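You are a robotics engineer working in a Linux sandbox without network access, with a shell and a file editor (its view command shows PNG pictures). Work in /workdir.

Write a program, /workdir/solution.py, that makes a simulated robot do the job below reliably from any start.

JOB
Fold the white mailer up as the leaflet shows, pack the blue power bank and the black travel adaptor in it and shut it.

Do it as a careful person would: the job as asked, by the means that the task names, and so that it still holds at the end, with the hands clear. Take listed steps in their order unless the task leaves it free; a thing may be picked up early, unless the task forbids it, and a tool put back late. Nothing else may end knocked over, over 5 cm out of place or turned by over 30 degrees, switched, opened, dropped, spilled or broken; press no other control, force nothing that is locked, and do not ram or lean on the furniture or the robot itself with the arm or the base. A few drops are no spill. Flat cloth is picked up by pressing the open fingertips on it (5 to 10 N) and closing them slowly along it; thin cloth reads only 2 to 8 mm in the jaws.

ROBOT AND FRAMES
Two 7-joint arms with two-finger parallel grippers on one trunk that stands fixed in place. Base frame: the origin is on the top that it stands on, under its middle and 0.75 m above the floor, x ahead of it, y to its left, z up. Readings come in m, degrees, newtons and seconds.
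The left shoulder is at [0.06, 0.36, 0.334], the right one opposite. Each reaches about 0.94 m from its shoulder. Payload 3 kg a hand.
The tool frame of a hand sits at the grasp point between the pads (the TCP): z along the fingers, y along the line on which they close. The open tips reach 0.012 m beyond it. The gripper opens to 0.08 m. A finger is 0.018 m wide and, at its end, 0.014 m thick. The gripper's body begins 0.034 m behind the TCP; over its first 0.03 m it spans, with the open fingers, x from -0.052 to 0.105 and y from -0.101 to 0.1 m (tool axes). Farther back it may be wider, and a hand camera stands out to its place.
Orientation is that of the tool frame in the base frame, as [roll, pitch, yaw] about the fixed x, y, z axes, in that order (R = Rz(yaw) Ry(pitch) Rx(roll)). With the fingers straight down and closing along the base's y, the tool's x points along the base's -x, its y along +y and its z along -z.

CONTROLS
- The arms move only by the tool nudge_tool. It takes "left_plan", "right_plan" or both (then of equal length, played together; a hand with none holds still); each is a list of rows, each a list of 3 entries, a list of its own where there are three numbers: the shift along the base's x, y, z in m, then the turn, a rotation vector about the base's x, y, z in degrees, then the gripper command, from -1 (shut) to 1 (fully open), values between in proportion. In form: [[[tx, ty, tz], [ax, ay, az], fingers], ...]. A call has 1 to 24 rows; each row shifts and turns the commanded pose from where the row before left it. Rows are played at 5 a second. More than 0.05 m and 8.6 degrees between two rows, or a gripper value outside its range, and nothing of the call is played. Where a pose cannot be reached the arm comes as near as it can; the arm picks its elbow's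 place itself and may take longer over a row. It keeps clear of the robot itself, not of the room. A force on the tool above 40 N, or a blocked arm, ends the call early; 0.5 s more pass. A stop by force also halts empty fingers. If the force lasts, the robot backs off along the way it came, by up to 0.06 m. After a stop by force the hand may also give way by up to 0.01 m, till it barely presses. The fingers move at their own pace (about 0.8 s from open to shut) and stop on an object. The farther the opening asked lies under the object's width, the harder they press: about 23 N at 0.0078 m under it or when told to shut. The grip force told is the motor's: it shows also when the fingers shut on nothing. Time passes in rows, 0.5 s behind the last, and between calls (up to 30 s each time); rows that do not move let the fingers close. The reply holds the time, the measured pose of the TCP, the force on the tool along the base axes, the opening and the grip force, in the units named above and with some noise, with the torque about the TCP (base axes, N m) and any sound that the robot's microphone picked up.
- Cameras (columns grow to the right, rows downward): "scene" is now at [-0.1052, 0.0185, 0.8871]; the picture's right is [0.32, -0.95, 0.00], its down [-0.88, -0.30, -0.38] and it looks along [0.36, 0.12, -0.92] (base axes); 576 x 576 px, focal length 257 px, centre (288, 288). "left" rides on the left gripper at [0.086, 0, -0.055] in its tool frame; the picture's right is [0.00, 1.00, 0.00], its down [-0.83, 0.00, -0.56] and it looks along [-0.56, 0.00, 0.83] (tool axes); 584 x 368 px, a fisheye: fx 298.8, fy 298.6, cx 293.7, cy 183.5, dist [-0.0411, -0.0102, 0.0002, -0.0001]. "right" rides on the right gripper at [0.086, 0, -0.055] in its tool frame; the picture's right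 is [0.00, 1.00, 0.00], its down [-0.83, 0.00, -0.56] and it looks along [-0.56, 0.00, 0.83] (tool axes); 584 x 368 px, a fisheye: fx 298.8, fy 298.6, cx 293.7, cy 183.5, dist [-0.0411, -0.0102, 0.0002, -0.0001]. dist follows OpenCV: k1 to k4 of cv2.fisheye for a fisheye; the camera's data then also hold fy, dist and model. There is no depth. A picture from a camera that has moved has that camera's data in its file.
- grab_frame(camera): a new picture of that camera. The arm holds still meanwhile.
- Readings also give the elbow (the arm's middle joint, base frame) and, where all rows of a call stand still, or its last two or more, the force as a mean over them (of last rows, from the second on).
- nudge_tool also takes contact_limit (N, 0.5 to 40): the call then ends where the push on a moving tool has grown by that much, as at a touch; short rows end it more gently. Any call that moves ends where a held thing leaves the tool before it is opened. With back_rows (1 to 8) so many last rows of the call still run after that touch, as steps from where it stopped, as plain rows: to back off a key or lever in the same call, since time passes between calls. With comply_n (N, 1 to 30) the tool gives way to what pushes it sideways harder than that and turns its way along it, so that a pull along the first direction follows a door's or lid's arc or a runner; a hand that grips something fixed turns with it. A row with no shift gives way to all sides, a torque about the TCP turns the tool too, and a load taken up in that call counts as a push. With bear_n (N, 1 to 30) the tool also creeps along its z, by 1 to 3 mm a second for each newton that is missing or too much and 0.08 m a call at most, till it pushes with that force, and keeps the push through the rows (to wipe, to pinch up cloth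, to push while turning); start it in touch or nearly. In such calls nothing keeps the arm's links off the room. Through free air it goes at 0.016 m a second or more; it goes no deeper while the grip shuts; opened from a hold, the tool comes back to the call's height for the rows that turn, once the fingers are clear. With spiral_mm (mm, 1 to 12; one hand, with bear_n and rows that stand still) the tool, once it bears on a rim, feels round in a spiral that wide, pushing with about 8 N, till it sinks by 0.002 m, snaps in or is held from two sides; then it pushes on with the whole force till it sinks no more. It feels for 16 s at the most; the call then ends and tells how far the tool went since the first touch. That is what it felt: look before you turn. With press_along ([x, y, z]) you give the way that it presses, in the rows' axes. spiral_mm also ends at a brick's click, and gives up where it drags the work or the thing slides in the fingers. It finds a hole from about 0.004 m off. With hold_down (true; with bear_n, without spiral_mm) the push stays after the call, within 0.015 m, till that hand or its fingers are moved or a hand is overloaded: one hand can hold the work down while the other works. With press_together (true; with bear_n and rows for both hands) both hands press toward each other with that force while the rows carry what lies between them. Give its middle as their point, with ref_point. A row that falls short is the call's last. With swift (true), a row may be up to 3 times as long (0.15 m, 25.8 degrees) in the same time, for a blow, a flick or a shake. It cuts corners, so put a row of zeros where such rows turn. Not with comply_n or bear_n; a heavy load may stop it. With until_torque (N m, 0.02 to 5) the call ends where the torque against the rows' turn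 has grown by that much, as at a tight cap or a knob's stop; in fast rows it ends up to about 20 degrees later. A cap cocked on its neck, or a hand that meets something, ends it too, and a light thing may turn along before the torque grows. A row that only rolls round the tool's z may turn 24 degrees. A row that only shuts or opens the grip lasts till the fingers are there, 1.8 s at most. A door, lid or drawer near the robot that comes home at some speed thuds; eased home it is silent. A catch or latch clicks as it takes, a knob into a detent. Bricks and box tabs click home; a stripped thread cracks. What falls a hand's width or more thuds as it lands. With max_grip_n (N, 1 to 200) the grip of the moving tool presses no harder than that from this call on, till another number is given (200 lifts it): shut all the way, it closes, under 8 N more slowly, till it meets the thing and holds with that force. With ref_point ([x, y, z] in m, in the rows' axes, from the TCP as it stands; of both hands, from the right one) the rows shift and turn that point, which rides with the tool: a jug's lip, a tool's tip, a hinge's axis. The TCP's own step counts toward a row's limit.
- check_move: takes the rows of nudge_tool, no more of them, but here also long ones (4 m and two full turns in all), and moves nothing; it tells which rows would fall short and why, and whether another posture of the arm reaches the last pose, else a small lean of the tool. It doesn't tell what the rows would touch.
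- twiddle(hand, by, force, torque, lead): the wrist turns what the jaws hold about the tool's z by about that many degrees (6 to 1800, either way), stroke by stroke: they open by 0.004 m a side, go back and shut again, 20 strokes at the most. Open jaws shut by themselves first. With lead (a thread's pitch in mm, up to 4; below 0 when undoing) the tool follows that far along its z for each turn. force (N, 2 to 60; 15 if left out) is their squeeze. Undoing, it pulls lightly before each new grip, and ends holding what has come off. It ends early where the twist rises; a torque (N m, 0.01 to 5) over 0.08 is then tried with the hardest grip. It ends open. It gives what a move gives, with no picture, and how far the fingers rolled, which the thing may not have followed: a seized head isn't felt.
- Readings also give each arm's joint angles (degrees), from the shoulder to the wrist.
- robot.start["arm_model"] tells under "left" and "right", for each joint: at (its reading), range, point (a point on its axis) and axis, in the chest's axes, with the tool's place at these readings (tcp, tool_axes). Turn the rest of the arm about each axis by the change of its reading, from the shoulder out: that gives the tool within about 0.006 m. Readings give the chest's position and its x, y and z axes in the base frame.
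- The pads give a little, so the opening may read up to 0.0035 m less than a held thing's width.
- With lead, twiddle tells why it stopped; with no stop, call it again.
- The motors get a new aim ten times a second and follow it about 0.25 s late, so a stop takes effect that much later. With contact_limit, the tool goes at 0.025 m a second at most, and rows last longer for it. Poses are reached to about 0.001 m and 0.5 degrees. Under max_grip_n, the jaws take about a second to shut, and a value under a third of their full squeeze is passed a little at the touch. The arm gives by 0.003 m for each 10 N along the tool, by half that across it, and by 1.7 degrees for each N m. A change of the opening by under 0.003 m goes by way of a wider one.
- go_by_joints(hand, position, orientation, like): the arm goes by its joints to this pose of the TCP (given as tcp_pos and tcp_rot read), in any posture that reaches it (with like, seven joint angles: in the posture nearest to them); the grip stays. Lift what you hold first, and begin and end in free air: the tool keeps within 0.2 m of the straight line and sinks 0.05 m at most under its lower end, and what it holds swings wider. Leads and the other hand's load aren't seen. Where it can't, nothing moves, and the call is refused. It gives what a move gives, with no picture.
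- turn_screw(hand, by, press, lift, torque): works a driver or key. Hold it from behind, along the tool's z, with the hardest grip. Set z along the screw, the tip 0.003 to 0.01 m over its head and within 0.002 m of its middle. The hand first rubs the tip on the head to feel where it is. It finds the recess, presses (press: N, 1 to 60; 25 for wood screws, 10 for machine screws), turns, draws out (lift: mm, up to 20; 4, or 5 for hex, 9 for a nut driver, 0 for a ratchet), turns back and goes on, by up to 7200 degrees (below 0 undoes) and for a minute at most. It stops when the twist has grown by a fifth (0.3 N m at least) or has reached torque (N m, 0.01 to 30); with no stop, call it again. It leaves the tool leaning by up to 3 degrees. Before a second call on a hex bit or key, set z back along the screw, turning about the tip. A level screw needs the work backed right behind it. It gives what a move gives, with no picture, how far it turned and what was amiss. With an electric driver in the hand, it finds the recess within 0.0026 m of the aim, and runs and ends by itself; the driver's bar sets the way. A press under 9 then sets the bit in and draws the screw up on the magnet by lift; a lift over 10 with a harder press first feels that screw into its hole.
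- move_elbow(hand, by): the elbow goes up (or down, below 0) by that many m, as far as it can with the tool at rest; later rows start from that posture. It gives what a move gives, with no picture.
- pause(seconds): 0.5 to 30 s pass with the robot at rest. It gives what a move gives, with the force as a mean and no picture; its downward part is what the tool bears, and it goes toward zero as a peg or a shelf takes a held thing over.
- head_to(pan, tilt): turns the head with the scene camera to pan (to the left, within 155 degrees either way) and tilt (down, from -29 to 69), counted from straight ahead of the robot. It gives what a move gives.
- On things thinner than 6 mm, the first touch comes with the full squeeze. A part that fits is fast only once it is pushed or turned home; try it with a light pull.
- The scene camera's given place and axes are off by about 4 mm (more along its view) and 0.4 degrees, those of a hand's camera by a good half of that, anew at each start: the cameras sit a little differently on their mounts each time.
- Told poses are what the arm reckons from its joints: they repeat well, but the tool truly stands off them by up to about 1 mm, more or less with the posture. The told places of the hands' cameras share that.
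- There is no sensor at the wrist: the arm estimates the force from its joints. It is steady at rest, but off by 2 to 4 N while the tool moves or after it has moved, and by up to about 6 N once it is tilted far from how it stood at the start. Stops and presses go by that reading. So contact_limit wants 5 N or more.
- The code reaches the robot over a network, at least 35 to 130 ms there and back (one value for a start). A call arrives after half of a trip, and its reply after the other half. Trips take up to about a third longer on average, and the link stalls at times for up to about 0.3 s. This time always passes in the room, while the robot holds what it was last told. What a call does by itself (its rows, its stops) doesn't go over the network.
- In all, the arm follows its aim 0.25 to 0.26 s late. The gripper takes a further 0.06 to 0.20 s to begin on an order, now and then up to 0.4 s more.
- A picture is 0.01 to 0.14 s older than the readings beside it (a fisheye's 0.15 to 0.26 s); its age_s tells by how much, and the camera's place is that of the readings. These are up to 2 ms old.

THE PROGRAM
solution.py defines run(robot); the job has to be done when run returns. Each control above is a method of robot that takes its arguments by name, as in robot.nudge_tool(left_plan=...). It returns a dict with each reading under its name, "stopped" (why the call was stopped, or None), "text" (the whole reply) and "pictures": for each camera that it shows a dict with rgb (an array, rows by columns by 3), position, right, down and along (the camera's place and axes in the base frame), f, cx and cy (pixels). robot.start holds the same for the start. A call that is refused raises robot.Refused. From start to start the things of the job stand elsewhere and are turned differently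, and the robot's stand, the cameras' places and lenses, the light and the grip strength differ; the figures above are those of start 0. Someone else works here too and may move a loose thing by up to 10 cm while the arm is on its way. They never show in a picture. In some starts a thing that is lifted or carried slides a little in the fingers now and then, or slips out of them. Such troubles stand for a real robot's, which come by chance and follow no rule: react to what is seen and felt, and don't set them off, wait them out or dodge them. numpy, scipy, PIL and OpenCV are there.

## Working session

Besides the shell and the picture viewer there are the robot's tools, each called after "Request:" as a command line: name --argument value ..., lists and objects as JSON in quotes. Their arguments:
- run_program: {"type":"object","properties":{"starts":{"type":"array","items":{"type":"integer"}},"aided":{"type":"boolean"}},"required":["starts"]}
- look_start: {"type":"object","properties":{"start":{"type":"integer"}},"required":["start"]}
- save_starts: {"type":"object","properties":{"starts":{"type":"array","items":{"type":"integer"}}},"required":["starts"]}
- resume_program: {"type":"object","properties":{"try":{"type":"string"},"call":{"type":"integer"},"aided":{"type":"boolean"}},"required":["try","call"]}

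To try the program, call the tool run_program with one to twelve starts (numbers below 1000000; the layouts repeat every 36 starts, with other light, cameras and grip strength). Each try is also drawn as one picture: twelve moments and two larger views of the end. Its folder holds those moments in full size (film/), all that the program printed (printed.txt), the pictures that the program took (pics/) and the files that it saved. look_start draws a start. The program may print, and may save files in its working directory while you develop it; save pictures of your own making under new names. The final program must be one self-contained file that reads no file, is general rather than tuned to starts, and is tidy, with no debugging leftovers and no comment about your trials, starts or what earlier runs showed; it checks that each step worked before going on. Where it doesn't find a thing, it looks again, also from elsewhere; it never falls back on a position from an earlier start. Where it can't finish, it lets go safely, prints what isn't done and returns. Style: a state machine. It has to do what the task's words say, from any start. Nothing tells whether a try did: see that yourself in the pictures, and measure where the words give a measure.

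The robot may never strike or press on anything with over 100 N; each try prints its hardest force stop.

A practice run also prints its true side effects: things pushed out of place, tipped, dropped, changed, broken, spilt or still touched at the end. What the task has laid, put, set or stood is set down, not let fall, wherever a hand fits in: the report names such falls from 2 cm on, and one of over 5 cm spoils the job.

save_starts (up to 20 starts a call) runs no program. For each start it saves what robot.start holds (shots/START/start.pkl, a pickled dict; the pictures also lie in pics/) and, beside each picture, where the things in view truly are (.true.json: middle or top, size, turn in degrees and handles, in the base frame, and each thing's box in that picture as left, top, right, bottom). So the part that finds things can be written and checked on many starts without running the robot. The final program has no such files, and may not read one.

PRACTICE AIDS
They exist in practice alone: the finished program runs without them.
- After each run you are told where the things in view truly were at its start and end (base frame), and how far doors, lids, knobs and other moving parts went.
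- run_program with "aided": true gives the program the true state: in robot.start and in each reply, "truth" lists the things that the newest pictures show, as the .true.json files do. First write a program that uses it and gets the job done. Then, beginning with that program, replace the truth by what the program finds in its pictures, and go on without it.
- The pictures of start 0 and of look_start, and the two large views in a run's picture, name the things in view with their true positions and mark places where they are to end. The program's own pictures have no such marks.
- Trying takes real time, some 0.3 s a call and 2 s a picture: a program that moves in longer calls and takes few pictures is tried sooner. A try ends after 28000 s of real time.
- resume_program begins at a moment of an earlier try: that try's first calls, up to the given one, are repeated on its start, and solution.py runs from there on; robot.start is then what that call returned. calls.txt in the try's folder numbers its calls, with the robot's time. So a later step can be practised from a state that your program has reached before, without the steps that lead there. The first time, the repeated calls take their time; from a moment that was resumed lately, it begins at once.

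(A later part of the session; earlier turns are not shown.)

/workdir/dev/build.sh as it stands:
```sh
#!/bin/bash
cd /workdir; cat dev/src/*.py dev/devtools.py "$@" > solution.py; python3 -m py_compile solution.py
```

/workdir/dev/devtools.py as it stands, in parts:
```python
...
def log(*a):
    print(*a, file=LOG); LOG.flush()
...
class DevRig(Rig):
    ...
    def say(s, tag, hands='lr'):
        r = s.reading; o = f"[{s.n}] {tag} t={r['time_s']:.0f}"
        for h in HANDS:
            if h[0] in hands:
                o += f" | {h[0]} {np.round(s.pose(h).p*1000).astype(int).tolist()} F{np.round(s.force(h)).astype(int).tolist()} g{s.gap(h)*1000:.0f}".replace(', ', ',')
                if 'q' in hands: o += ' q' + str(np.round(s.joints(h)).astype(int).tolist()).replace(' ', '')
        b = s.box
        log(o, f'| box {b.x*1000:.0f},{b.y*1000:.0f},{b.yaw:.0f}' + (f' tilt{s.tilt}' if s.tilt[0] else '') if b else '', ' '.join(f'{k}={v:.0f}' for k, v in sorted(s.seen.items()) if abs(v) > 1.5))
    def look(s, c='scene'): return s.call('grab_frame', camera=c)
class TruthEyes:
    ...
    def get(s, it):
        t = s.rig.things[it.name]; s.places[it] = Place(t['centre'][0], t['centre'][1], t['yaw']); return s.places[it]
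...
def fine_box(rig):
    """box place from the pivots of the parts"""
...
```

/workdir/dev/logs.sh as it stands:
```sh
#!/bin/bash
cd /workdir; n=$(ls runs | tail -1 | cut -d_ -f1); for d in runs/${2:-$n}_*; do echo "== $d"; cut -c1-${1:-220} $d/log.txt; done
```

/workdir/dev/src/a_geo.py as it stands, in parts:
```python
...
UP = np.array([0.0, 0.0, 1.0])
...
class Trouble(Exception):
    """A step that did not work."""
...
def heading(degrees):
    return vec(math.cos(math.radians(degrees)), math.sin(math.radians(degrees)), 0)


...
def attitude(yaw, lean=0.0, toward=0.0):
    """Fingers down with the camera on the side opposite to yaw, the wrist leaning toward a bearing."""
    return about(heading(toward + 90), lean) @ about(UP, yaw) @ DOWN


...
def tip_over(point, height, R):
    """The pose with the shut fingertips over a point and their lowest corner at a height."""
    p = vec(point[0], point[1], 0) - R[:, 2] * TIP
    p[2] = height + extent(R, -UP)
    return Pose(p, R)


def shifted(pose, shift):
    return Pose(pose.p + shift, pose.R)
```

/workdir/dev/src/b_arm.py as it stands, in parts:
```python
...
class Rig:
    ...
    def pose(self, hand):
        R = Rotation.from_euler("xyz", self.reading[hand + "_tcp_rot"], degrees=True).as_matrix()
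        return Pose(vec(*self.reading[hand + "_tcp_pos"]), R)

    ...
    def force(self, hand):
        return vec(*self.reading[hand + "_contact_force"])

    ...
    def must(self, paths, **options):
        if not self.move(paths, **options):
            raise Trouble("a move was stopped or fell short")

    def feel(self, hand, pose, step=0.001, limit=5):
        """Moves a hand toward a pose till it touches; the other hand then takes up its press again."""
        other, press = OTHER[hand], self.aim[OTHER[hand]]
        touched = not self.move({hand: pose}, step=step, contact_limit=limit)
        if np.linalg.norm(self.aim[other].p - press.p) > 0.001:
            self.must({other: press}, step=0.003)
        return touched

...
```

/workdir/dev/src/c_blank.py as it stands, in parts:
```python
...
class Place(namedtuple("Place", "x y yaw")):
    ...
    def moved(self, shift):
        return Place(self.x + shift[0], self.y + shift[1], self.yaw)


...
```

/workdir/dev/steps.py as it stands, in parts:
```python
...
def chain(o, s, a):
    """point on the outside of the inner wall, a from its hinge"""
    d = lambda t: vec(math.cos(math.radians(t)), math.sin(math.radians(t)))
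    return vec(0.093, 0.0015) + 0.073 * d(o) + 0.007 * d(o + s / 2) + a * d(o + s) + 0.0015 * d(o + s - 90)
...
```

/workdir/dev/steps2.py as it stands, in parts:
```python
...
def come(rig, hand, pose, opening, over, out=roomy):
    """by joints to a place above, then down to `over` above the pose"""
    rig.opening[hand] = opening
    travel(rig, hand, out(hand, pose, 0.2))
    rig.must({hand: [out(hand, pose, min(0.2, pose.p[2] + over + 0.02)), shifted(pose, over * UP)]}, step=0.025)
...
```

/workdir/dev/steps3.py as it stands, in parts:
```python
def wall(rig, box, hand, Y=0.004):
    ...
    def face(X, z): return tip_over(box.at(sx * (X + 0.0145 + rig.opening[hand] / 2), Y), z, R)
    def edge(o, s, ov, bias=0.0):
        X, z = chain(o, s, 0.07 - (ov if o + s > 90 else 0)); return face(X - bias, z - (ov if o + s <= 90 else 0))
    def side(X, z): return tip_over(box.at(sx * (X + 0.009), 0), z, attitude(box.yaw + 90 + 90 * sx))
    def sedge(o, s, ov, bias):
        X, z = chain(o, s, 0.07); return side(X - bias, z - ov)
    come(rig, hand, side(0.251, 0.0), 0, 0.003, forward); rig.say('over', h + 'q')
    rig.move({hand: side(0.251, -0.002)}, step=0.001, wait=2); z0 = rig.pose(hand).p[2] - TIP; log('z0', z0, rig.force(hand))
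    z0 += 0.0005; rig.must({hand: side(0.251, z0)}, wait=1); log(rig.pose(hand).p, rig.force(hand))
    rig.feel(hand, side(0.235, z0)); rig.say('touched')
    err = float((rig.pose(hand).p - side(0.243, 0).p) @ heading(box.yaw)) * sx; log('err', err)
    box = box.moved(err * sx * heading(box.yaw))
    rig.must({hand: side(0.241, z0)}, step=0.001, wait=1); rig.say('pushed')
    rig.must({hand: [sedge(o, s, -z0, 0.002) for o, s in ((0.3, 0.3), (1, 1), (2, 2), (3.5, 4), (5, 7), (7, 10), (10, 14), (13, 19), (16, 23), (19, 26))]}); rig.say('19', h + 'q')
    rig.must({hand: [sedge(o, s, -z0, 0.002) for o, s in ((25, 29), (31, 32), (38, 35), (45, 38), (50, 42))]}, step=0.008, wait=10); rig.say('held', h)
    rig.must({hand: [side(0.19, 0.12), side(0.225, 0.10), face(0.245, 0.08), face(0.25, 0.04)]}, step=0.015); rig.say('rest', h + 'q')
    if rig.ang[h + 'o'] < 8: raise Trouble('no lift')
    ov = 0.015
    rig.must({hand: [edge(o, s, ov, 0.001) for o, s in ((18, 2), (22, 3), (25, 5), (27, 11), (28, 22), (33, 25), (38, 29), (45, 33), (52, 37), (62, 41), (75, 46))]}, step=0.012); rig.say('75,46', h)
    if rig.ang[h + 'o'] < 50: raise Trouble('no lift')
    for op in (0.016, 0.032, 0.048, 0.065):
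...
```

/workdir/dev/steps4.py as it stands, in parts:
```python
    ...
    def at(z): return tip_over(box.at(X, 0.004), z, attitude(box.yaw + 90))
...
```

Request:
resume_program --try "058_start9" --call 229 --aided true

```text
start 9: the program ran to its end; ended at 466 s after 12 calls; force stops 0; side effects: post box left front ear is still touched; post box left back ear is still touched; picture: runs/059_start9/film.png
truly, at the start (base frame, m): white mailer middle [0.078, 0.155, 0.002], turned -91.0 degrees; blue power bank middle [0.261, 0.551, 0.011], turned 72.0 degrees; white mailer inside top [0.082, 0.155, 0.003], turned -91.0 degrees; black travel adaptor middle [0.256, -0.165, 0.013], turned 87.0 degrees; yellow long-sleeved t-shirt middle [0.565, 0.044, 0.024], its own corners (two of the hem, then the upper outer ends) [[0.627, 0.084, 0.009], [0.631, 0.043, 0.006], [0.601, -0.035, 0.008], [0.488, 0.052, 0.006]], the middle of its top edge [0.589, -0.039, 0.006], 18% lying open; red t-shirt middle [0.552, 0.34, 0.023], its own corners (two of the hem, then the upper outer ends) [[0.636, 0.308, 0.007], [0.553, 0.295, 0.026], [0.521, 0.387, 0.006], [0.629, 0.224, 0.006]], the middle of its top edge [0.461, 0.346, 0.008], 25% lying open; laundry tray middle [0.56, 0.19, 0.02], turned -90.0 degrees; white mailer tuck flap middle [0.365, 0.149, 0.002], turned to -0.0 degrees (shut 90.0, open 0.0); mailer leaflet middle [0.591, 0.748, 0.133], turned -91.0 degrees; white mailer left lid wing middle [0.275, 0.26, 0.002], turned to 0.0 degrees (shut 90.0, open 0.0); white mailer right lid wing middle [0.27, 0.041, 0.002], turned to 0.0 degrees (shut 90.0, open 0.0); white mailer lid middle [0.272, 0.151, 0.002], turned to -0.0 degrees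 (shut 90.0, open 0.0); white mailer left back ear middle [0.177, 0.271, 0.002], turned to 0.0 degrees (shut 90.0, open 0.0); white mailer left inner wall middle [0.082, 0.364, 0.002], turned to 0.0 degrees (shut 90.0, open 0.0); white mailer right back ear middle [0.171, 0.035, 0.002], turned to 0.0 degrees (shut 90.0, open 0.0)
truly, at the end (base frame, m): white mailer middle [0.298, 0.074, 0.002], turned -89.0 degrees; blue power bank middle [0.261, 0.551, 0.011], turned 72.0 degrees; white mailer inside top [0.302, 0.074, 0.003], turned -89.0 degrees; white mailer left back ear middle [0.332, 0.167, 0.038], turned to 84.8 degrees (shut 90.0, open 0.0); white mailer left front ear middle [0.261, 0.165, 0.038], turned to 86.8 degrees (shut 90.0, open 0.0); white mailer right inner wall middle [0.301, -0.135, 0.002], turned to -0.3 degrees (shut 90.0, open 0.0); white mailer left outer wall middle [0.295, 0.204, 0.002], turned to 0.2 degrees (shut 90.0, open 0.0); white mailer left wall top middle [0.295, 0.244, 0.002], turned to 0.7 degrees (shut 90.0, open 0.0); white mailer right wall top middle [0.3, -0.096, 0.002], turned to -0.3 degrees (shut 90.0, open 0.0); white mailer back wall middle [0.361, 0.075, 0.038], turned to 87.5 degrees (shut 90.0, open 0.0); white mailer front wall middle [0.235, 0.073, 0.038], turned to 87.7 degrees (shut 90.0, open 0.0); white mailer left lid wing middle [0.417, 0.16, 0.11], turned to 86.6 degrees (shut 90.0, open 0.0); white mailer left inner wall middle [0.294, 0.283, 0.002], turned to -0.0 degrees (shut 90.0, open 0.0); white mailer right outer wall middle [0.3, -0.056, 0.002], turned to 0.3 degrees (shut 90.0, open 0.0); white mailer lid middle [0.422, 0.076, 0.083], turned to -79.5 degrees (shut 90.0, open 0.0); white mailer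 right back ear middle [0.334, -0.016, 0.038], turned to 87.9 degrees (shut 90.0, open 0.0)
truly, parts that move: white mailer tuck flap turns from 90 (shut) to 0 (open) degrees: -0 at the start, -0 to 92.4 on the way, 92.1 at the end; white mailer left lid wing turns from 90 (shut) to 0 (open) degrees: 0 at the start, 0 to 86.8 on the way, 86.6 at the end; white mailer right lid wing turns from 90 (shut) to 0 (open) degrees: 0 at the start, 0 to 88.3 on the way, 88.2 at the end; white mailer lid turns from 90 (shut) to 0 (open) degrees: -0 at the start, -79.5 to -0 on the way, -79.5 at the end; white mailer left back ear turns from 90 (shut) to 0 (open) degrees: 0 at the start, -1.1 to 153.2 on the way, 84.8 at the end; white mailer left inner wall turns from 90 (shut) to 0 (open) degrees: 0 at the start, 0 to 0 on the way, -0 at the end; white mailer right back ear turns from 90 (shut) to 0 (open) degrees: 0 at the start, -1.1 to 152.9 on the way, 87.9 at the end; white mailer right wall top turns from 90 (shut) to 0 (open) degrees: 0 at the start, -0.3 to 1.4 on the way, -0.3 at the end
```

```bash
cd /workdir; dev/logs.sh 170 | grep -v "op 0\|Place\|lam [1-8]5 "
```

```text
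== runs/059_start9
[3] over t=444 | r [301,-186,16] F[2,-1,0] g0 q[35,17,1,170,2,-6,-56] | box 297,74,-89 B=88 F=87 L=-80 lbe=84 lfe=86 lw=87 rfe=86
z0 -9.99999999999994e-05 [-0.8 -1.1  6.4]
[ 0.3013 -0.1855  0.0131] [ 0.7  0.2 -0.5]
   [6] nudge_tool stopped in row 10 (right hand): the force on the tool changed by as much as was asked; the commanded pose now  
[7] touched t=451 | l [297,166,74] F[-1,1,18] g4 | r [301,-179,13] F[1,0,1] g0 | box 297,74,-89 B=87 F=88 L=-80 lbe=85 lfe=87 lw=87 rfe=86
err 0.001028847732049641
[8] pushed t=452 | l [297,166,74] F[-1,1,18] g4 | r [301,-179,13] F[1,-6,2] g0 | box 298,74,-89 B=87 F=88 L=-80 lbe=85 lfe=87 lw=87 rfe=86
[9] 19 t=455 | r [301,-153,91] F[2,0,0] g0 q[40,-3,0,170,1,13,-51] | box 297,74,-89 B=87 F=88 lbe=85 lfe=87 lw=87 rbe=88 rfe=86
[11] held t=461 | r [300,-75,147] F[3,0,0] g0 | box 298,74,-89 B=87 F=88 lbe=85 lfe=87 lw=87 rbe=88 rfe=86 rw=88
[12] rest t=466 | r [305,-191,53] F[1,1,0] g0 q[27,6,4,172,-11,2,41] | box 298,74,-89 B=88 F=88 L=-80 lbe=85 lfe=87 lw=87 rbe=88
Traceback (most recent call last):
  File "solution.py", line 755, in run
    try: experiment(robot)
         ~~~~~~~~~~^^^^^^^
  File "solution.py", line 1015, in experiment
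    wall(rig, box, 'right'); leave(rig, 'left', 0.03); home(rig, 'left'); rig.look(); rig.say('free')
    ~~~~^^^^^^^^^^^^^^^^^^^
  File "solution.py", line 945, in wall
    if rig.ang[h + 'o'] < 8: raise Trouble('no lift')
                             ^^^^^^^^^^^^^^^^^^^^^^^^
<run_path>.Trouble: no lift
```

```bash
cd /workdir && for n in 044 045 046 047 048 049 050; do echo == $n; grep -h "pushed\|^err\|^z0\|\] 19\|\] 20 \|touched" runs/${n}_start9/log.txt | cut -c1-210 | sed 's/B=.*lw=[0-9]*//' ; done; cat > dev/y9.py <<'EOF'
def experiment(robot):
    rig = DevRig(robot); rig.opening['left'] = 0.006; rig.aim['left'] = shifted(rig.aim['left'], -0.005 * UP); rig.look(); box = fine_box(rig); log(box)
    hand = 'right'; sx = 1
    def side(X, z, Y=0, yaw=0): return tip_over(box.at(sx * (X + 0.009), Y), z, attitude(box.yaw + 90 + 90 * sx + yaw))
    come(rig, hand, side(0.251, 0.0), 0, 0.003, forward)
    rig.must({hand: side(0.251, 0.0005)}, step=0.002); rig.feel(hand, side(0.235, 0.0005))
    err = float((rig.pose(hand).p - side(0.243, 0).p) @ heading(box.yaw)) * sx; log('err', err); box = box.moved(err * sx * heading(box.yaw))
    for bias, z0, Y, yaw in ((0.002, 0.0004, 0, 0), (0.001, 0.0004, 0, 0), (0.0005, 0.0004, 0, 0), (0.001, -0.0006, 0, 0), (0.002, 0.0004, 0.002, 0), (0.002, 0.0004, 0, 3), (0.002, 0.0004, 0, -3), (0.001, 0.0014, 0, 0)):
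        log('---', bias, z0, Y, yaw)
        rig.must({hand: [side(0.247, 0.002, Y, yaw), side(0.245, z0, Y, yaw), side(0.243 - bias, z0, Y, yaw)]}, step=0.002, wait=2)
        for o, s in ((0, 0), (0.2, 0.3), (0.5, 0.7), (1, 1.4), (2, 2.8), (4, 5.5)):
            X, z = chain(o, s, 0.07); rig.must({hand: side(X - bias, z + z0, Y, yaw)}, step=0.003)
            log('   ', np.round(rig.pose(hand).p * 1000, 1), np.round(rig.force(hand)), [rig.seen.get(k) for k in ('ro', 'rt', 'ri')])
            if z > 0.004 and rig.ang['ro'] + rig.ang['rt'] + rig.ang['ri'] < 0.5: break
        rig.must({hand: side(0.249, z + z0, Y, yaw)})
    rig.look(hand)
EOF
dev/build.sh dev/steps.py dev/steps2.py dev/y9.py
```

```text
== 044
[7] touched t=445 | l [297,164,76] F[-1,2,6] g6 | r [304,-190,12] F[0,-1,0] g0 | box 298,72,-89  rfe=86
err 0.005274654174186727
[8] pushed t=446 | l [297,164,76] F[-1,2,6] g6 | r [304,-189,12] F[1,0,-1] g0 | box 298,72,-89  rfe=86
[9] 20 t=449 | r [303,-170,81] F[0,-1,0] g0 q[39,-2,-1,172,-1,10,38] | box 298,72,-89  rfe=86
== 045
== 046
z0 0.0
[7] touched t=449 | l [297,164,77] F[1,1,1] g6 | r [302,-182,12] F[0,0,0] g0 | box 298,75,-89  rfe=86
err -0.0029533402059112143
[8] pushed t=450 | l [297,164,77] F[0,1,3] g6 | r [304,-180,13] F[0,-1,0] g0 | box 298,77,-89  rfe=86
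[9] 20 t=452 | r [304,-162,82] F[2,-1,0] g0 q[37,-1,2,171,1,10,37] | box 298,78,-89  rfe=86
== 047
z0 0.0
[9] touched t=450 | l [298,164,74] F[-1,0,22] g4 | r [303,-185,12] F[1,-1,1] g0 | box 298,72,-89  rfe=86
err 0.00026726021314763465
[10] pushed t=451 | l [298,164,74] F[-1,1,22] g4 | r [303,-184,13] F[2,-6,0] g0 | box 298,72,-89  rfe=86
[11] 20 t=453 | r [302,-165,82] F[1,-3,0] g0 q[36,-2,3,171,1,11,37] | box 298,73,-89  rfe=86 ri=12 ro=16 rt=13
== 048
z0 0.0
[9] touched t=450 | l [298,164,74] F[-1,2,21] g4 | r [303,-185,13] F[1,-1,0] g0 | box 298,72,-89  rfe=86
err 0.0002587288776670834
[10] pushed t=451 | l [298,164,74] F[0,2,21] g4 | r [303,-185,13] F[2,-6,0] g0 | box 298,72,-89  rfe=86
== 049
z0 0.0
[9] touched t=450 | l [298,164,74] F[-1,2,21] g4 | r [303,-185,12] F[0,-1,1] g0 | box 298,72,-89  rfe=86
err 6.090720651487373e-05
[10] pushed t=451 | l [298,164,74] F[-1,2,20] g4 | r [303,-185,12] F[2,-5,0] g0 | box 298,72,-89  rfe=86
[11] 19 t=454 | r [302,-160,90] F[0,-2,0] g0 q[40,-3,-1,171,-1,12,39] | box 298,72,-89  rfe=86 ri=14 ro=18 rt=14
== 050
z0 0.0
[9] touched t=450 | l [298,164,74] F[-1,0,20] g4 | r [304,-181,12] F[0,-1,1] g0 | box 298,72,-89  rfe=86
err 0.0012810808533657975
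[10] pushed t=452 | l [298,164,74] F[-1,1,21] g4 | r [302,-180,12] F[2,-5,1] g0 | box 298,72,-89  rfe=86
[11] 19 t=454 | r [302,-155,90] F[0,-2,0] g0 q[37,-3,3,170,1,12,-52] | box 298,73,-89  rbe=88 rfe=86 ri=13 ro=18 rt=14
```

Request:
resume_program --try "058_start9" --call 229 --aided true

```text
start 9: the program ran to its end; ended at 479 s after 31 calls; force stops 1, the hardest at 40 N; side effects: post box left front ear is still touched; post box left back ear is still touched; picture: runs/060_start9/film.png
truly, at the start (base frame, m): white mailer middle [0.078, 0.155, 0.002], turned -91.0 degrees; blue power bank middle [0.261, 0.551, 0.011], turned 72.0 degrees; white mailer inside top [0.082, 0.155, 0.003], turned -91.0 degrees; black travel adaptor middle [0.256, -0.165, 0.013], turned 87.0 degrees; yellow long-sleeved t-shirt middle [0.565, 0.044, 0.024], its own corners (two of the hem, then the upper outer ends) [[0.627, 0.084, 0.009], [0.631, 0.043, 0.006], [0.601, -0.035, 0.008], [0.488, 0.052, 0.006]], the middle of its top edge [0.589, -0.039, 0.006], 18% lying open; red t-shirt middle [0.552, 0.34, 0.023], its own corners (two of the hem, then the upper outer ends) [[0.636, 0.308, 0.007], [0.553, 0.295, 0.026], [0.521, 0.387, 0.006], [0.629, 0.224, 0.006]], the middle of its top edge [0.461, 0.346, 0.008], 25% lying open; laundry tray middle [0.56, 0.19, 0.02], turned -90.0 degrees; white mailer tuck flap middle [0.365, 0.149, 0.002], turned to -0.0 degrees (shut 90.0, open 0.0); mailer leaflet middle [0.591, 0.748, 0.133], turned -91.0 degrees; white mailer left lid wing middle [0.275, 0.26, 0.002], turned to 0.0 degrees (shut 90.0, open 0.0); white mailer right lid wing middle [0.27, 0.041, 0.002], turned to 0.0 degrees (shut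 90.0, open 0.0); white mailer lid middle [0.272, 0.151, 0.002], turned to -0.0 degrees (shut 90.0, open 0.0); white mailer left back ear middle [0.177, 0.271, 0.002], turned to 0.0 degrees (shut 90.0, open 0.0); white mailer left inner wall middle [0.082, 0.364, 0.002], turned to 0.0 degrees (shut 90.0, open 0.0); white mailer right back ear middle [0.171, 0.035, 0.002], turned to 0.0 degrees (shut 90.0, open 0.0)
truly, at the end (base frame, m): white mailer middle [0.298, 0.074, 0.002], turned -89.0 degrees; blue power bank middle [0.261, 0.551, 0.011], turned 72.0 degrees; white mailer inside top [0.302, 0.074, 0.003], turned -89.0 degrees; white mailer right inner wall middle [0.301, -0.135, 0.003], turned to 0.7 degrees (shut 90.0, open 0.0); white mailer left back ear middle [0.332, 0.167, 0.038], turned to 86.2 degrees (shut 90.0, open 0.0); white mailer left front ear middle [0.261, 0.164, 0.038], turned to 89.0 degrees (shut 90.0, open 0.0); white mailer left outer wall middle [0.296, 0.204, 0.002], turned to 0.2 degrees (shut 90.0, open 0.0); white mailer right wall top middle [0.301, -0.096, 0.002], turned to 0.5 degrees (shut 90.0, open 0.0); white mailer left wall top middle [0.295, 0.244, 0.002], turned to 0.7 degrees (shut 90.0, open 0.0); white mailer back wall middle [0.362, 0.075, 0.038], turned to 86.3 degrees (shut 90.0, open 0.0); white mailer front wall middle [0.234, 0.073, 0.038], turned to 86.9 degrees (shut 90.0, open 0.0); white mailer left lid wing middle [0.419, 0.16, 0.109], turned to 86.6 degrees (shut 90.0, open 0.0); white mailer right outer wall middle [0.3, -0.056, 0.002], turned to 0.5 degrees (shut 90.0, open 0.0); white mailer left inner wall middle [0.294, 0.283, 0.002], turned to -0.0 degrees (shut 90.0, open 0.0); white mailer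 lid middle [0.424, 0.076, 0.082], turned to -79.5 degrees (shut 90.0, open 0.0); white mailer right front ear middle [0.264, -0.018, 0.038], turned to 86.1 degrees (shut 90.0, open 0.0)
truly, parts that move: white mailer tuck flap turns from 90 (shut) to 0 (open) degrees: -0 at the start, -0 to 92.1 on the way, 92.1 at the end; white mailer left lid wing turns from 90 (shut) to 0 (open) degrees: 0 at the start, 0 to 86.7 on the way, 86.6 at the end; white mailer right lid wing turns from 90 (shut) to 0 (open) degrees: 0 at the start, 0 to 88.2 on the way, 88.2 at the end; white mailer lid turns from 90 (shut) to 0 (open) degrees: -0 at the start, -79.5 to -0 on the way, -79.5 at the end; white mailer left back ear turns from 90 (shut) to 0 (open) degrees: 0 at the start, 0 to 86.6 on the way, 86.2 at the end; white mailer left inner wall turns from 90 (shut) to 0 (open) degrees: 0 at the start, 0 to 0 on the way, -0 at the end; white mailer right back ear turns from 90 (shut) to 0 (open) degrees: 0 at the start, 0 to 88 on the way, 88 at the end; white mailer left front ear turns from 90 (shut) to 0 (open) degrees: 86.4 at the start, 86.1 to 89 on the way, 89 at the end
```

```bash
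cd /workdir; dev/logs.sh 170
```

```text
== runs/060_start9
Place(x=np.float64(0.29735736370336496), y=np.float64(0.07400274658839205), yaw=-89.11930157997068)
   [5] nudge_tool stopped in row 9 (right hand): the force on the tool changed by as much as was asked; the commanded pose now l 
err 0.0009211743044004782
--- 0.002 0.0004 0 0
    [ 301.9 -178.8   12.6] [ 2. -4.  1.] [-0.0, -0.0, 0.0]
    [ 301.5 -178.7   13.4] [ 2. -6.  0.] [0.2, -0.0, 0.0]
    [ 302.  -178.7   14.7] [ 2. -6.  1.] [0.7, -0.0, 0.0]
    [ 301.7 -178.7   16.5] [ 1. -2. -0.] [1.4, 0.1, 0.0]
    [ 302.6 -178.3   21.5] [ 3. -4. -1.] [2.3, 1.1, 0.9]
    [ 302.4 -177.5   30.3] [ 1. -3. -1.] [2.8, 3.9, 3.7]
--- 0.001 0.0004 0 0
    [ 301.9 -178.6   12.5] [ 1. -2.  0.] [0.0, 0.6, 0.7]
    [ 302.3 -178.5   13.9] [ 1. -2. -1.] [0.5, 0.6, 0.7]
    [ 302.4 -178.6   14.8] [ 1. -0. -1.] [0.4, 0.6, 0.7]
    [ 302.2 -178.4   16.7] [ 2. -0. -1.] [0.4, 0.6, 0.7]
    [ 302.3 -177.4   21.5] [ 1.  1. -1.] [0.4, 0.6, 0.7]
    [ 302.  -177.5   30.1] [ 2.  0. -0.] [0.4, 0.6, 0.7]
--- 0.0005 0.0004 0 0
    [ 302.4 -179.3   12.4] [ 0. -1.  1.] [0.4, 0.5, 0.7]
    [ 302.6 -178.7   13.3] [ 0. -1.  0.] [0.5, 0.5, 0.7]
    [ 302.7 -178.6   14.1] [ 1. -0. -0.] [0.5, 0.5, 0.7]
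    [ 302.5 -178.8   16.6] [ 2. -1.  1.] [0.5, 0.5, 0.7]
    [ 302.7 -178.6   21.4] [ 1.  0. -0.] [0.5, 0.5, 0.7]
    [ 302.6 -177.6   29.3] [ 1.  0. -0.] [0.5, 0.5, 0.7]
--- 0.001 -0.0006 0 0
   [31] nudge_tool stopped in row 12 (right hand): the force on the tool passed its limit at 40 N (the readings are from after th 
Traceback (most recent call last):
  File "solution.py", line 755, in run
    try: experiment(robot)
         ~~~~~~~~~~^^^^^^^
  File "solution.py", line 936, in experiment
    rig.must({hand: [side(0.247, 0.002, Y, yaw), side(0.245, z0, Y, yaw), side(0.243 - bias, z0, Y, yaw)]}, step=0.002, wait=2)
    ~~~~~~~~^^^^^^^^^^^^^^^^^^^^^^^^^^^^^^^^^^^^^^^^^^^^^^^^^^^^^^^^^^^^^^^^^^^^^^^^^^^^^^^^^^^^^^^^^^^^^^^^^^^^^^^^^^^^^^^^^^^
  File "solution.py", line 243, in must
    raise Trouble("a move was stopped or fell short")
<run_path>.Trouble: a move was stopped or fell short
```

```bash
cd /workdir && cat > dev/y9.py <<'EOF'
def experiment(robot):
    rig = DevRig(robot); rig.opening['left'] = 0.006; rig.aim['left'] = shifted(rig.aim['left'], -0.005 * UP); rig.look(); box = fine_box(rig); log(box)
    hand = 'right'; sx = 1
    def side(X, z, Y=0, yaw=0): return tip_over(box.at(sx * (X + 0.009), Y), z, attitude(box.yaw + 90 + 90 * sx + yaw))
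    come(rig, hand, side(0.251, 0.0), 0, 0.003, forward)
    for b0, b1, z0, step in ((0.003, 0.004, 0.0005, 0.003), (0.003, 0.004, 0.0005, 0.01), (0.002, 0.004, 0.0005, 0.01), (0.003, 0.005, 0.0012, 0.01), (0.003, 0.003, 0.0012, 0.003), (0.003, 0.005, 0.0018, 0.01)):
        rig.must({hand: [side(0.249, 0.002), side(0.247, z0)]}, step=0.003); rig.feel(hand, side(0.235, z0))
        err = float((rig.pose(hand).p - side(0.243, 0).p) @ heading(box.yaw)) * sx; box = box.moved(err * sx * heading(box.yaw))
        rig.must({hand: side(0.243 - b0, z0)}, step=0.002, wait=1)
        log('---', b0, b1, z0, step, 'err %.4f' % err, np.round(rig.pose(hand).p * 1000, 1), np.round(rig.force(hand)))
        path = []
        for o, s in ((0.2, 0.3), (0.5, 0.7), (1, 1.4), (2, 2.8), (3, 4)):
            X, z = chain(o, s, 0.07); path.append(side(X - np.interp(z, (0, 0.008), (b0, b1)), z + z0))
        rig.must({hand: path}, step=step); rig.say('up')
        rig.must({hand: side(0.249, z + z0)})
EOF
dev/build.sh dev/steps.py dev/steps2.py dev/y9.py
```

```text
(no output)
```

Request:
resume_program --try "058_start9" --call 229 --aided true

```text
start 9: the program ran to its end; ended at 496 s after 39 calls; force stops 0; side effects: post box left front ear is still touched; post box left back ear is still touched; picture: runs/061_start9/film.png
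truly, at the start (base frame, m): white mailer middle [0.078, 0.155, 0.002], turned -91.0 degrees; blue power bank middle [0.261, 0.551, 0.011], turned 72.0 degrees; white mailer inside top [0.082, 0.155, 0.003], turned -91.0 degrees; black travel adaptor middle [0.256, -0.165, 0.013], turned 87.0 degrees; yellow long-sleeved t-shirt middle [0.565, 0.044, 0.024], its own corners (two of the hem, then the upper outer ends) [[0.627, 0.084, 0.009], [0.631, 0.043, 0.006], [0.601, -0.035, 0.008], [0.488, 0.052, 0.006]], the middle of its top edge [0.589, -0.039, 0.006], 18% lying open; red t-shirt middle [0.552, 0.34, 0.023], its own corners (two of the hem, then the upper outer ends) [[0.636, 0.308, 0.007], [0.553, 0.295, 0.026], [0.521, 0.387, 0.006], [0.629, 0.224, 0.006]], the middle of its top edge [0.461, 0.346, 0.008], 25% lying open; laundry tray middle [0.56, 0.19, 0.02], turned -90.0 degrees; white mailer tuck flap middle [0.365, 0.149, 0.002], turned to -0.0 degrees (shut 90.0, open 0.0); mailer leaflet middle [0.591, 0.748, 0.133], turned -91.0 degrees; white mailer left lid wing middle [0.275, 0.26, 0.002], turned to 0.0 degrees (shut 90.0, open 0.0); white mailer right lid wing middle [0.27, 0.041, 0.002], turned to 0.0 degrees (shut 90.0, open 0.0); white mailer lid middle [0.272, 0.151, 0.002], turned to -0.0 degrees (shut 90.0, open 0.0); white mailer left back ear middle [0.177, 0.271, 0.002], turned to 0.0 degrees (shut 90.0, open 0.0); white mailer left inner wall middle [0.082, 0.364, 0.002], turned to 0.0 degrees (shut 90.0, open 0.0); white mailer right back ear middle [0.171, 0.035, 0.002], turned to 0.0 degrees (shut 90.0, open 0.0)
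truly, at the end (base frame, m): white mailer middle [0.297, 0.082, 0.002], turned -89.0 degrees; blue power bank middle [0.261, 0.551, 0.011], turned 72.0 degrees; white mailer inside top [0.301, 0.082, 0.003], turned -89.0 degrees; white mailer left back ear middle [0.331, 0.171, 0.037], turned to 93.4 degrees (shut 90.0, open 0.0); white mailer left front ear middle [0.261, 0.169, 0.038], turned to 95.8 degrees (shut 90.0, open 0.0); white mailer right inner wall middle [0.299, -0.127, 0.003], turned to 0.8 degrees (shut 90.0, open 0.0); white mailer left outer wall middle [0.296, 0.212, 0.002], turned to 0.1 degrees (shut 90.0, open 0.0); white mailer right wall top middle [0.299, -0.088, 0.002], turned to 0.7 degrees (shut 90.0, open 0.0); white mailer back wall middle [0.36, 0.082, 0.038], turned to 88.5 degrees (shut 90.0, open 0.0); white mailer front wall middle [0.235, 0.081, 0.038], turned to 88.1 degrees (shut 90.0, open 0.0); white mailer left wall top middle [0.296, 0.252, 0.002], turned to 0.7 degrees (shut 90.0, open 0.0); white mailer left lid wing middle [0.415, 0.167, 0.111], turned to 86.6 degrees (shut 90.0, open 0.0); white mailer right outer wall middle [0.298, -0.048, 0.002], turned to -0.0 degrees (shut 90.0, open 0.0); white mailer left inner wall middle [0.295, 0.291, 0.002], turned to -0.0 degrees (shut 90.0, open 0.0); white mailer lid middle [0.42, 0.083, 0.084], turned to -79.7 degrees (shut 90.0, open 0.0); white mailer right front ear middle [0.263, -0.01, 0.038], turned to 86.1 degrees (shut 90.0, open 0.0)
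truly, parts that move: white mailer tuck flap turns from 90 (shut) to 0 (open) degrees: -0 at the start, -0 to 92.1 on the way, 92.1 at the end; white mailer left lid wing turns from 90 (shut) to 0 (open) degrees: 0 at the start, 0 to 86.7 on the way, 86.6 at the end; white mailer right lid wing turns from 90 (shut) to 0 (open) degrees: 0 at the start, 0 to 88.2 on the way, 88.2 at the end; white mailer lid turns from 90 (shut) to 0 (open) degrees: -0 at the start, -79.7 to -0 on the way, -79.7 at the end; white mailer left back ear turns from 90 (shut) to 0 (open) degrees: 0 at the start, 0 to 93.4 on the way, 93.4 at the end; white mailer left inner wall turns from 90 (shut) to 0 (open) degrees: 0 at the start, 0 to 0 on the way, -0 at the end; white mailer right back ear turns from 90 (shut) to 0 (open) degrees: 0 at the start, 0 to 88 on the way, 88 at the end; white mailer left front ear turns from 90 (shut) to 0 (open) degrees: 86.4 at the start, 86.1 to 95.8 on the way, 95.8 at the end
```

```bash
cd /workdir; dev/logs.sh 190 | grep -v stopped
```

```text
== runs/061_start9
Place(x=np.float64(0.29735736370336496), y=np.float64(0.07400274658839205), yaw=-89.11930157997068)
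--- 0.003 0.004 0.0005 0.003 err 0.0009 [ 300.7 -178.5   12.5] [ 1. -8.  1.]
[8] up t=451 | l [297,166,74] F[-1,1,18] g4 | r [302,-177,26] F[1,-8,0] g0 | box 298,75,-89 B=87 F=88 L=-80 lbe=86 lfe=88 lw=87 rfe=86 ri=3 ro=2 rt=3
--- 0.003 0.004 0.0005 0.01 err -0.0008 [ 301.2 -177.5   12.9] [ 2. -7. -0.]
[14] up t=460 | l [297,166,74] F[0,2,20] g4 | r [301,-176,26] F[2,-9,-1] g0 | box 298,76,-89 B=88 F=88 L=-80 lbe=87 lfe=89 lw=87 rfe=86 ri=3 ro=2 rt=3
--- 0.002 0.004 0.0005 0.01 err -0.0008 [ 301.2 -177.1   13.2] [ 1. -6.  0.]
[20] up t=468 | l [297,166,74] F[1,2,20] g4 | r [301,-175,25] F[1,-9,0] g0 | box 298,77,-89 B=88 F=88 L=-80 lbe=88 lfe=90 lw=87 rfe=86 ri=4 ro=2 rt=4
--- 0.003 0.005 0.0012 0.01 err -0.0010 [ 300.9 -176.    13.1] [ 2. -9.  1.]
[26] up t=477 | l [298,166,74] F[1,2,19] g4 | r [301,-173,26] F[0,-9,0] g0 | box 298,79,-89 B=88 F=88 L=-80 lbe=90 lfe=92 lw=87 rfe=86 ri=4 ro=2 rt=4
--- 0.003 0.003 0.0012 0.003 err -0.0020 [ 300.9 -173.5   13.3] [ 1. -8. -1.]
[32] up t=486 | l [298,166,74] F[0,0,19] g4 | r [301,-173,26] F[1,-6,-1] g0 | box 297,80,-89 B=88 F=88 L=-80 lbe=91 lfe=93 lw=87 rfe=86 ri=3 ro=2 rt=3
--- 0.003 0.005 0.0018 0.01 err -0.0009 [ 300.5 -172.4   13.5] [ 1. -7.  1.]
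[38] up t=495 | l [298,166,74] F[2,1,19] g4 | r [301,-170,27] F[2,-5,0] g0 | box 297,82,-89 B=88 F=88 L=-80 lbe=93 lfe=96 lw=87 rfe=86 ri=3 ro=2 rt=3
```

```bash
cd /workdir && python3 - <<'EOF'
s=open('dev/steps3.py').read()
s=s.replace("X, z = chain(o, s, 0.07); return side(X - bias, z - ov)","X, z = chain(o, s, 0.07); return side(X - np.interp(z, (0, 0.008, 0.03, 0.07), (0.003, 0.004, 0.004, 0.002)), z - ov)")
s=s.replace("side(0.241, z0)","side(0.240, z0)").replace("z0 += 0.0005","z0 += 0.0008")
s=s.replace("    if rig.ang[h + 'o'] < 8: raise Trouble('no lift')\n","    if rig.ang.get(h + 'o', 0) < 8: raise Trouble('no lift')\n    box = fine_box(rig)\n")
open('dev/steps3.py','w').write(s)
EOF
dev/build.sh dev/steps.py dev/steps2.py dev/steps3.py dev/steps4.py dev/y8.py
```

```text
(no output)
```

Request:
resume_program --try "058_start9" --call 229 --aided true

```text
start 9: the program ran to its end; ended at 466 s after 12 calls; force stops 0; side effects: post box left front ear is still touched; post box left back ear is still touched; picture: runs/062_start9/film.png
truly, at the start (base frame, m): white mailer middle [0.078, 0.155, 0.002], turned -91.0 degrees; blue power bank middle [0.261, 0.551, 0.011], turned 72.0 degrees; white mailer inside top [0.082, 0.155, 0.003], turned -91.0 degrees; black travel adaptor middle [0.256, -0.165, 0.013], turned 87.0 degrees; yellow long-sleeved t-shirt middle [0.565, 0.044, 0.024], its own corners (two of the hem, then the upper outer ends) [[0.627, 0.084, 0.009], [0.631, 0.043, 0.006], [0.601, -0.035, 0.008], [0.488, 0.052, 0.006]], the middle of its top edge [0.589, -0.039, 0.006], 18% lying open; red t-shirt middle [0.552, 0.34, 0.023], its own corners (two of the hem, then the upper outer ends) [[0.636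, 0.308, 0.007], [0.553, 0.295, 0.026], [0.521, 0.387, 0.006], [0.629, 0.224, 0.006]], the middle of its top edge [0.461, 0.346, 0.008], 25% lying open; laundry tray middle [0.56, 0.19, 0.02], turned -90.0 degrees; white mailer tuck flap middle [0.365, 0.149, 0.002], turned to -0.0 degrees (shut 90.0, open 0.0); mailer leaflet middle [0.591, 0.748, 0.133], turned -91.0 degrees; white mailer left lid wing middle [0.275, 0.26, 0.002], turned to 0.0 degrees (shut 90.0, open 0.0); white mailer right lid wing middle [0.27, 0.041, 0.002], turned to 0.0 degrees (shut 90.0, open 0.0); white mailer lid middle [0.272, 0.151, 0.002], turned to -0.0 degrees (shut 90.0, open 0.0); white mailer left back ear middle [0.177, 0.271, 0.002], turned to 0.0 degrees (shut 90.0, open 0.0); white mailer left inner wall middle [0.082, 0.364, 0.002], turned to 0.0 degrees (shut 90.0, open 0.0); white mailer right back ear middle [0.171, 0.035, 0.002], turned to 0.0 degrees (shut 90.0, open 0.0)
truly, at the end (base frame, m): white mailer middle [0.298, 0.076, 0.002], turned -89.0 degrees; blue power bank middle [0.261, 0.551, 0.011], turned 72.0 degrees; white mailer inside top [0.302, 0.076, 0.003], turned -89.0 degrees; white mailer left back ear middle [0.332, 0.168, 0.038], turned to 86.8 degrees (shut 90.0, open 0.0); white mailer left front ear middle [0.261, 0.166, 0.038], turned to 88.9 degrees (shut 90.0, open 0.0); white mailer right inner wall middle [0.301, -0.133, 0.002], turned to 0.3 degrees (shut 90.0, open 0.0); white mailer left outer wall middle [0.296, 0.206, 0.002], turned to 0.2 degrees (shut 90.0, open 0.0); white mailer left wall top middle [0.295, 0.246, 0.002], turned to 0.7 degrees (shut 90.0, open 0.0); white mailer right wall top middle [0.3, -0.094, 0.002], turned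 to 0.1 degrees (shut 90.0, open 0.0); white mailer back wall middle [0.361, 0.077, 0.038], turned to 87.7 degrees (shut 90.0, open 0.0); white mailer front wall middle [0.235, 0.075, 0.038], turned to 87.8 degrees (shut 90.0, open 0.0); white mailer left lid wing middle [0.416, 0.161, 0.11], turned to 86.6 degrees (shut 90.0, open 0.0); white mailer left inner wall middle [0.295, 0.285, 0.002], turned to -0.0 degrees (shut 90.0, open 0.0); white mailer right outer wall middle [0.299, -0.054, 0.002], turned to 0.3 degrees (shut 90.0, open 0.0); white mailer lid middle [0.421, 0.078, 0.083], turned to -79.5 degrees (shut 90.0, open 0.0); white mailer right back ear middle [0.334, -0.015, 0.038], turned to 87.9 degrees (shut 90.0, open 0.0)
truly, parts that move: white mailer tuck flap turns from 90 (shut) to 0 (open) degrees: -0 at the start, -0 to 92.1 on the way, 92.1 at the end; white mailer left lid wing turns from 90 (shut) to 0 (open) degrees: 0 at the start, 0 to 86.7 on the way, 86.6 at the end; white mailer right lid wing turns from 90 (shut) to 0 (open) degrees: 0 at the start, 0 to 88.2 on the way, 88.1 at the end; white mailer lid turns from 90 (shut) to 0 (open) degrees: -0 at the start, -79.5 to -0 on the way, -79.5 at the end; white mailer left back ear turns from 90 (shut) to 0 (open) degrees: 0 at the start, 0 to 87 on the way, 86.8 at the end; white mailer left inner wall turns from 90 (shut) to 0 (open) degrees: 0 at the start, 0 to 0 on the way, -0 at the end; white mailer right back ear turns from 90 (shut) to 0 (open) degrees: 0 at the start, 0 to 88 on the way, 87.9 at the end; white mailer left front ear turns from 90 (shut) to 0 (open) degrees: 86.4 at the start, 86.1 to 88.9 on the way, 88.9 at the end
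```

```bash
cd /workdir; dev/logs.sh 170 | grep -v "op 0\|Place\|lam [1-8]5 "
```

```text
== runs/062_start9
[3] over t=444 | r [302,-186,16] F[2,0,0] g0 q[36,17,0,170,0,-7,-55] | box 297,74,-89 B=88 F=87 L=-80 lbe=84 lfe=86 lw=87 rfe=86
z0 -9.99999999999994e-05 [-0.6 -1.1  6.4]
[ 0.3015 -0.186   0.013 ] [ 0.  -0.3 -0.2]
   [6] nudge_tool stopped in row 10 (right hand): the force on the tool changed by as much as was asked; the commanded pose now  
[7] touched t=451 | l [297,166,74] F[0,1,18] g4 | r [301,-179,13] F[1,0,1] g0 | box 297,74,-89 B=87 F=88 L=-80 lbe=85 lfe=87 lw=87 rfe=86
err 0.0010319218284226737
[8] pushed t=452 | l [297,167,74] F[0,2,18] g4 | r [301,-178,13] F[2,-9,0] g0 | box 297,74,-89 B=87 F=88 L=-80 lbe=85 lfe=87 lw=87 rfe=86
[9] 19 t=455 | r [300,-152,91] F[2,0,-2] g0 q[42,-3,-1,170,-1,13,-50] | box 298,76,-89 B=88 F=88 lbe=87 lfe=89 lw=87 rbe=88 rfe=86
[11] held t=461 | r [299,-74,148] F[2,-1,0] g0 | box 298,76,-89 B=88 F=88 lbe=87 lfe=89 lw=87 rbe=88 rfe=86 rw=88
[12] rest t=466 | r [305,-191,53] F[3,-1,1] g0 q[26,6,6,172,-8,2,38] | box 298,76,-89 B=88 F=88 L=-80 lbe=87 lfe=89 lw=87 rbe=88
Traceback (most recent call last):
  File "solution.py", line 755, in run
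    try: experiment(robot)
         ~~~~~~~~~~^^^^^^^
  File "solution.py", line 1016, in experiment
    wall(rig, box, 'right'); leave(rig, 'left', 0.03); home(rig, 'left'); rig.look(); rig.say('free')
    ~~~~^^^^^^^^^^^^^^^^^^^
  File "solution.py", line 945, in wall
    if rig.ang.get(h + 'o', 0) < 8: raise Trouble('no lift')
                                    ^^^^^^^^^^^^^^^^^^^^^^^^
<run_path>.Trouble: no lift
```

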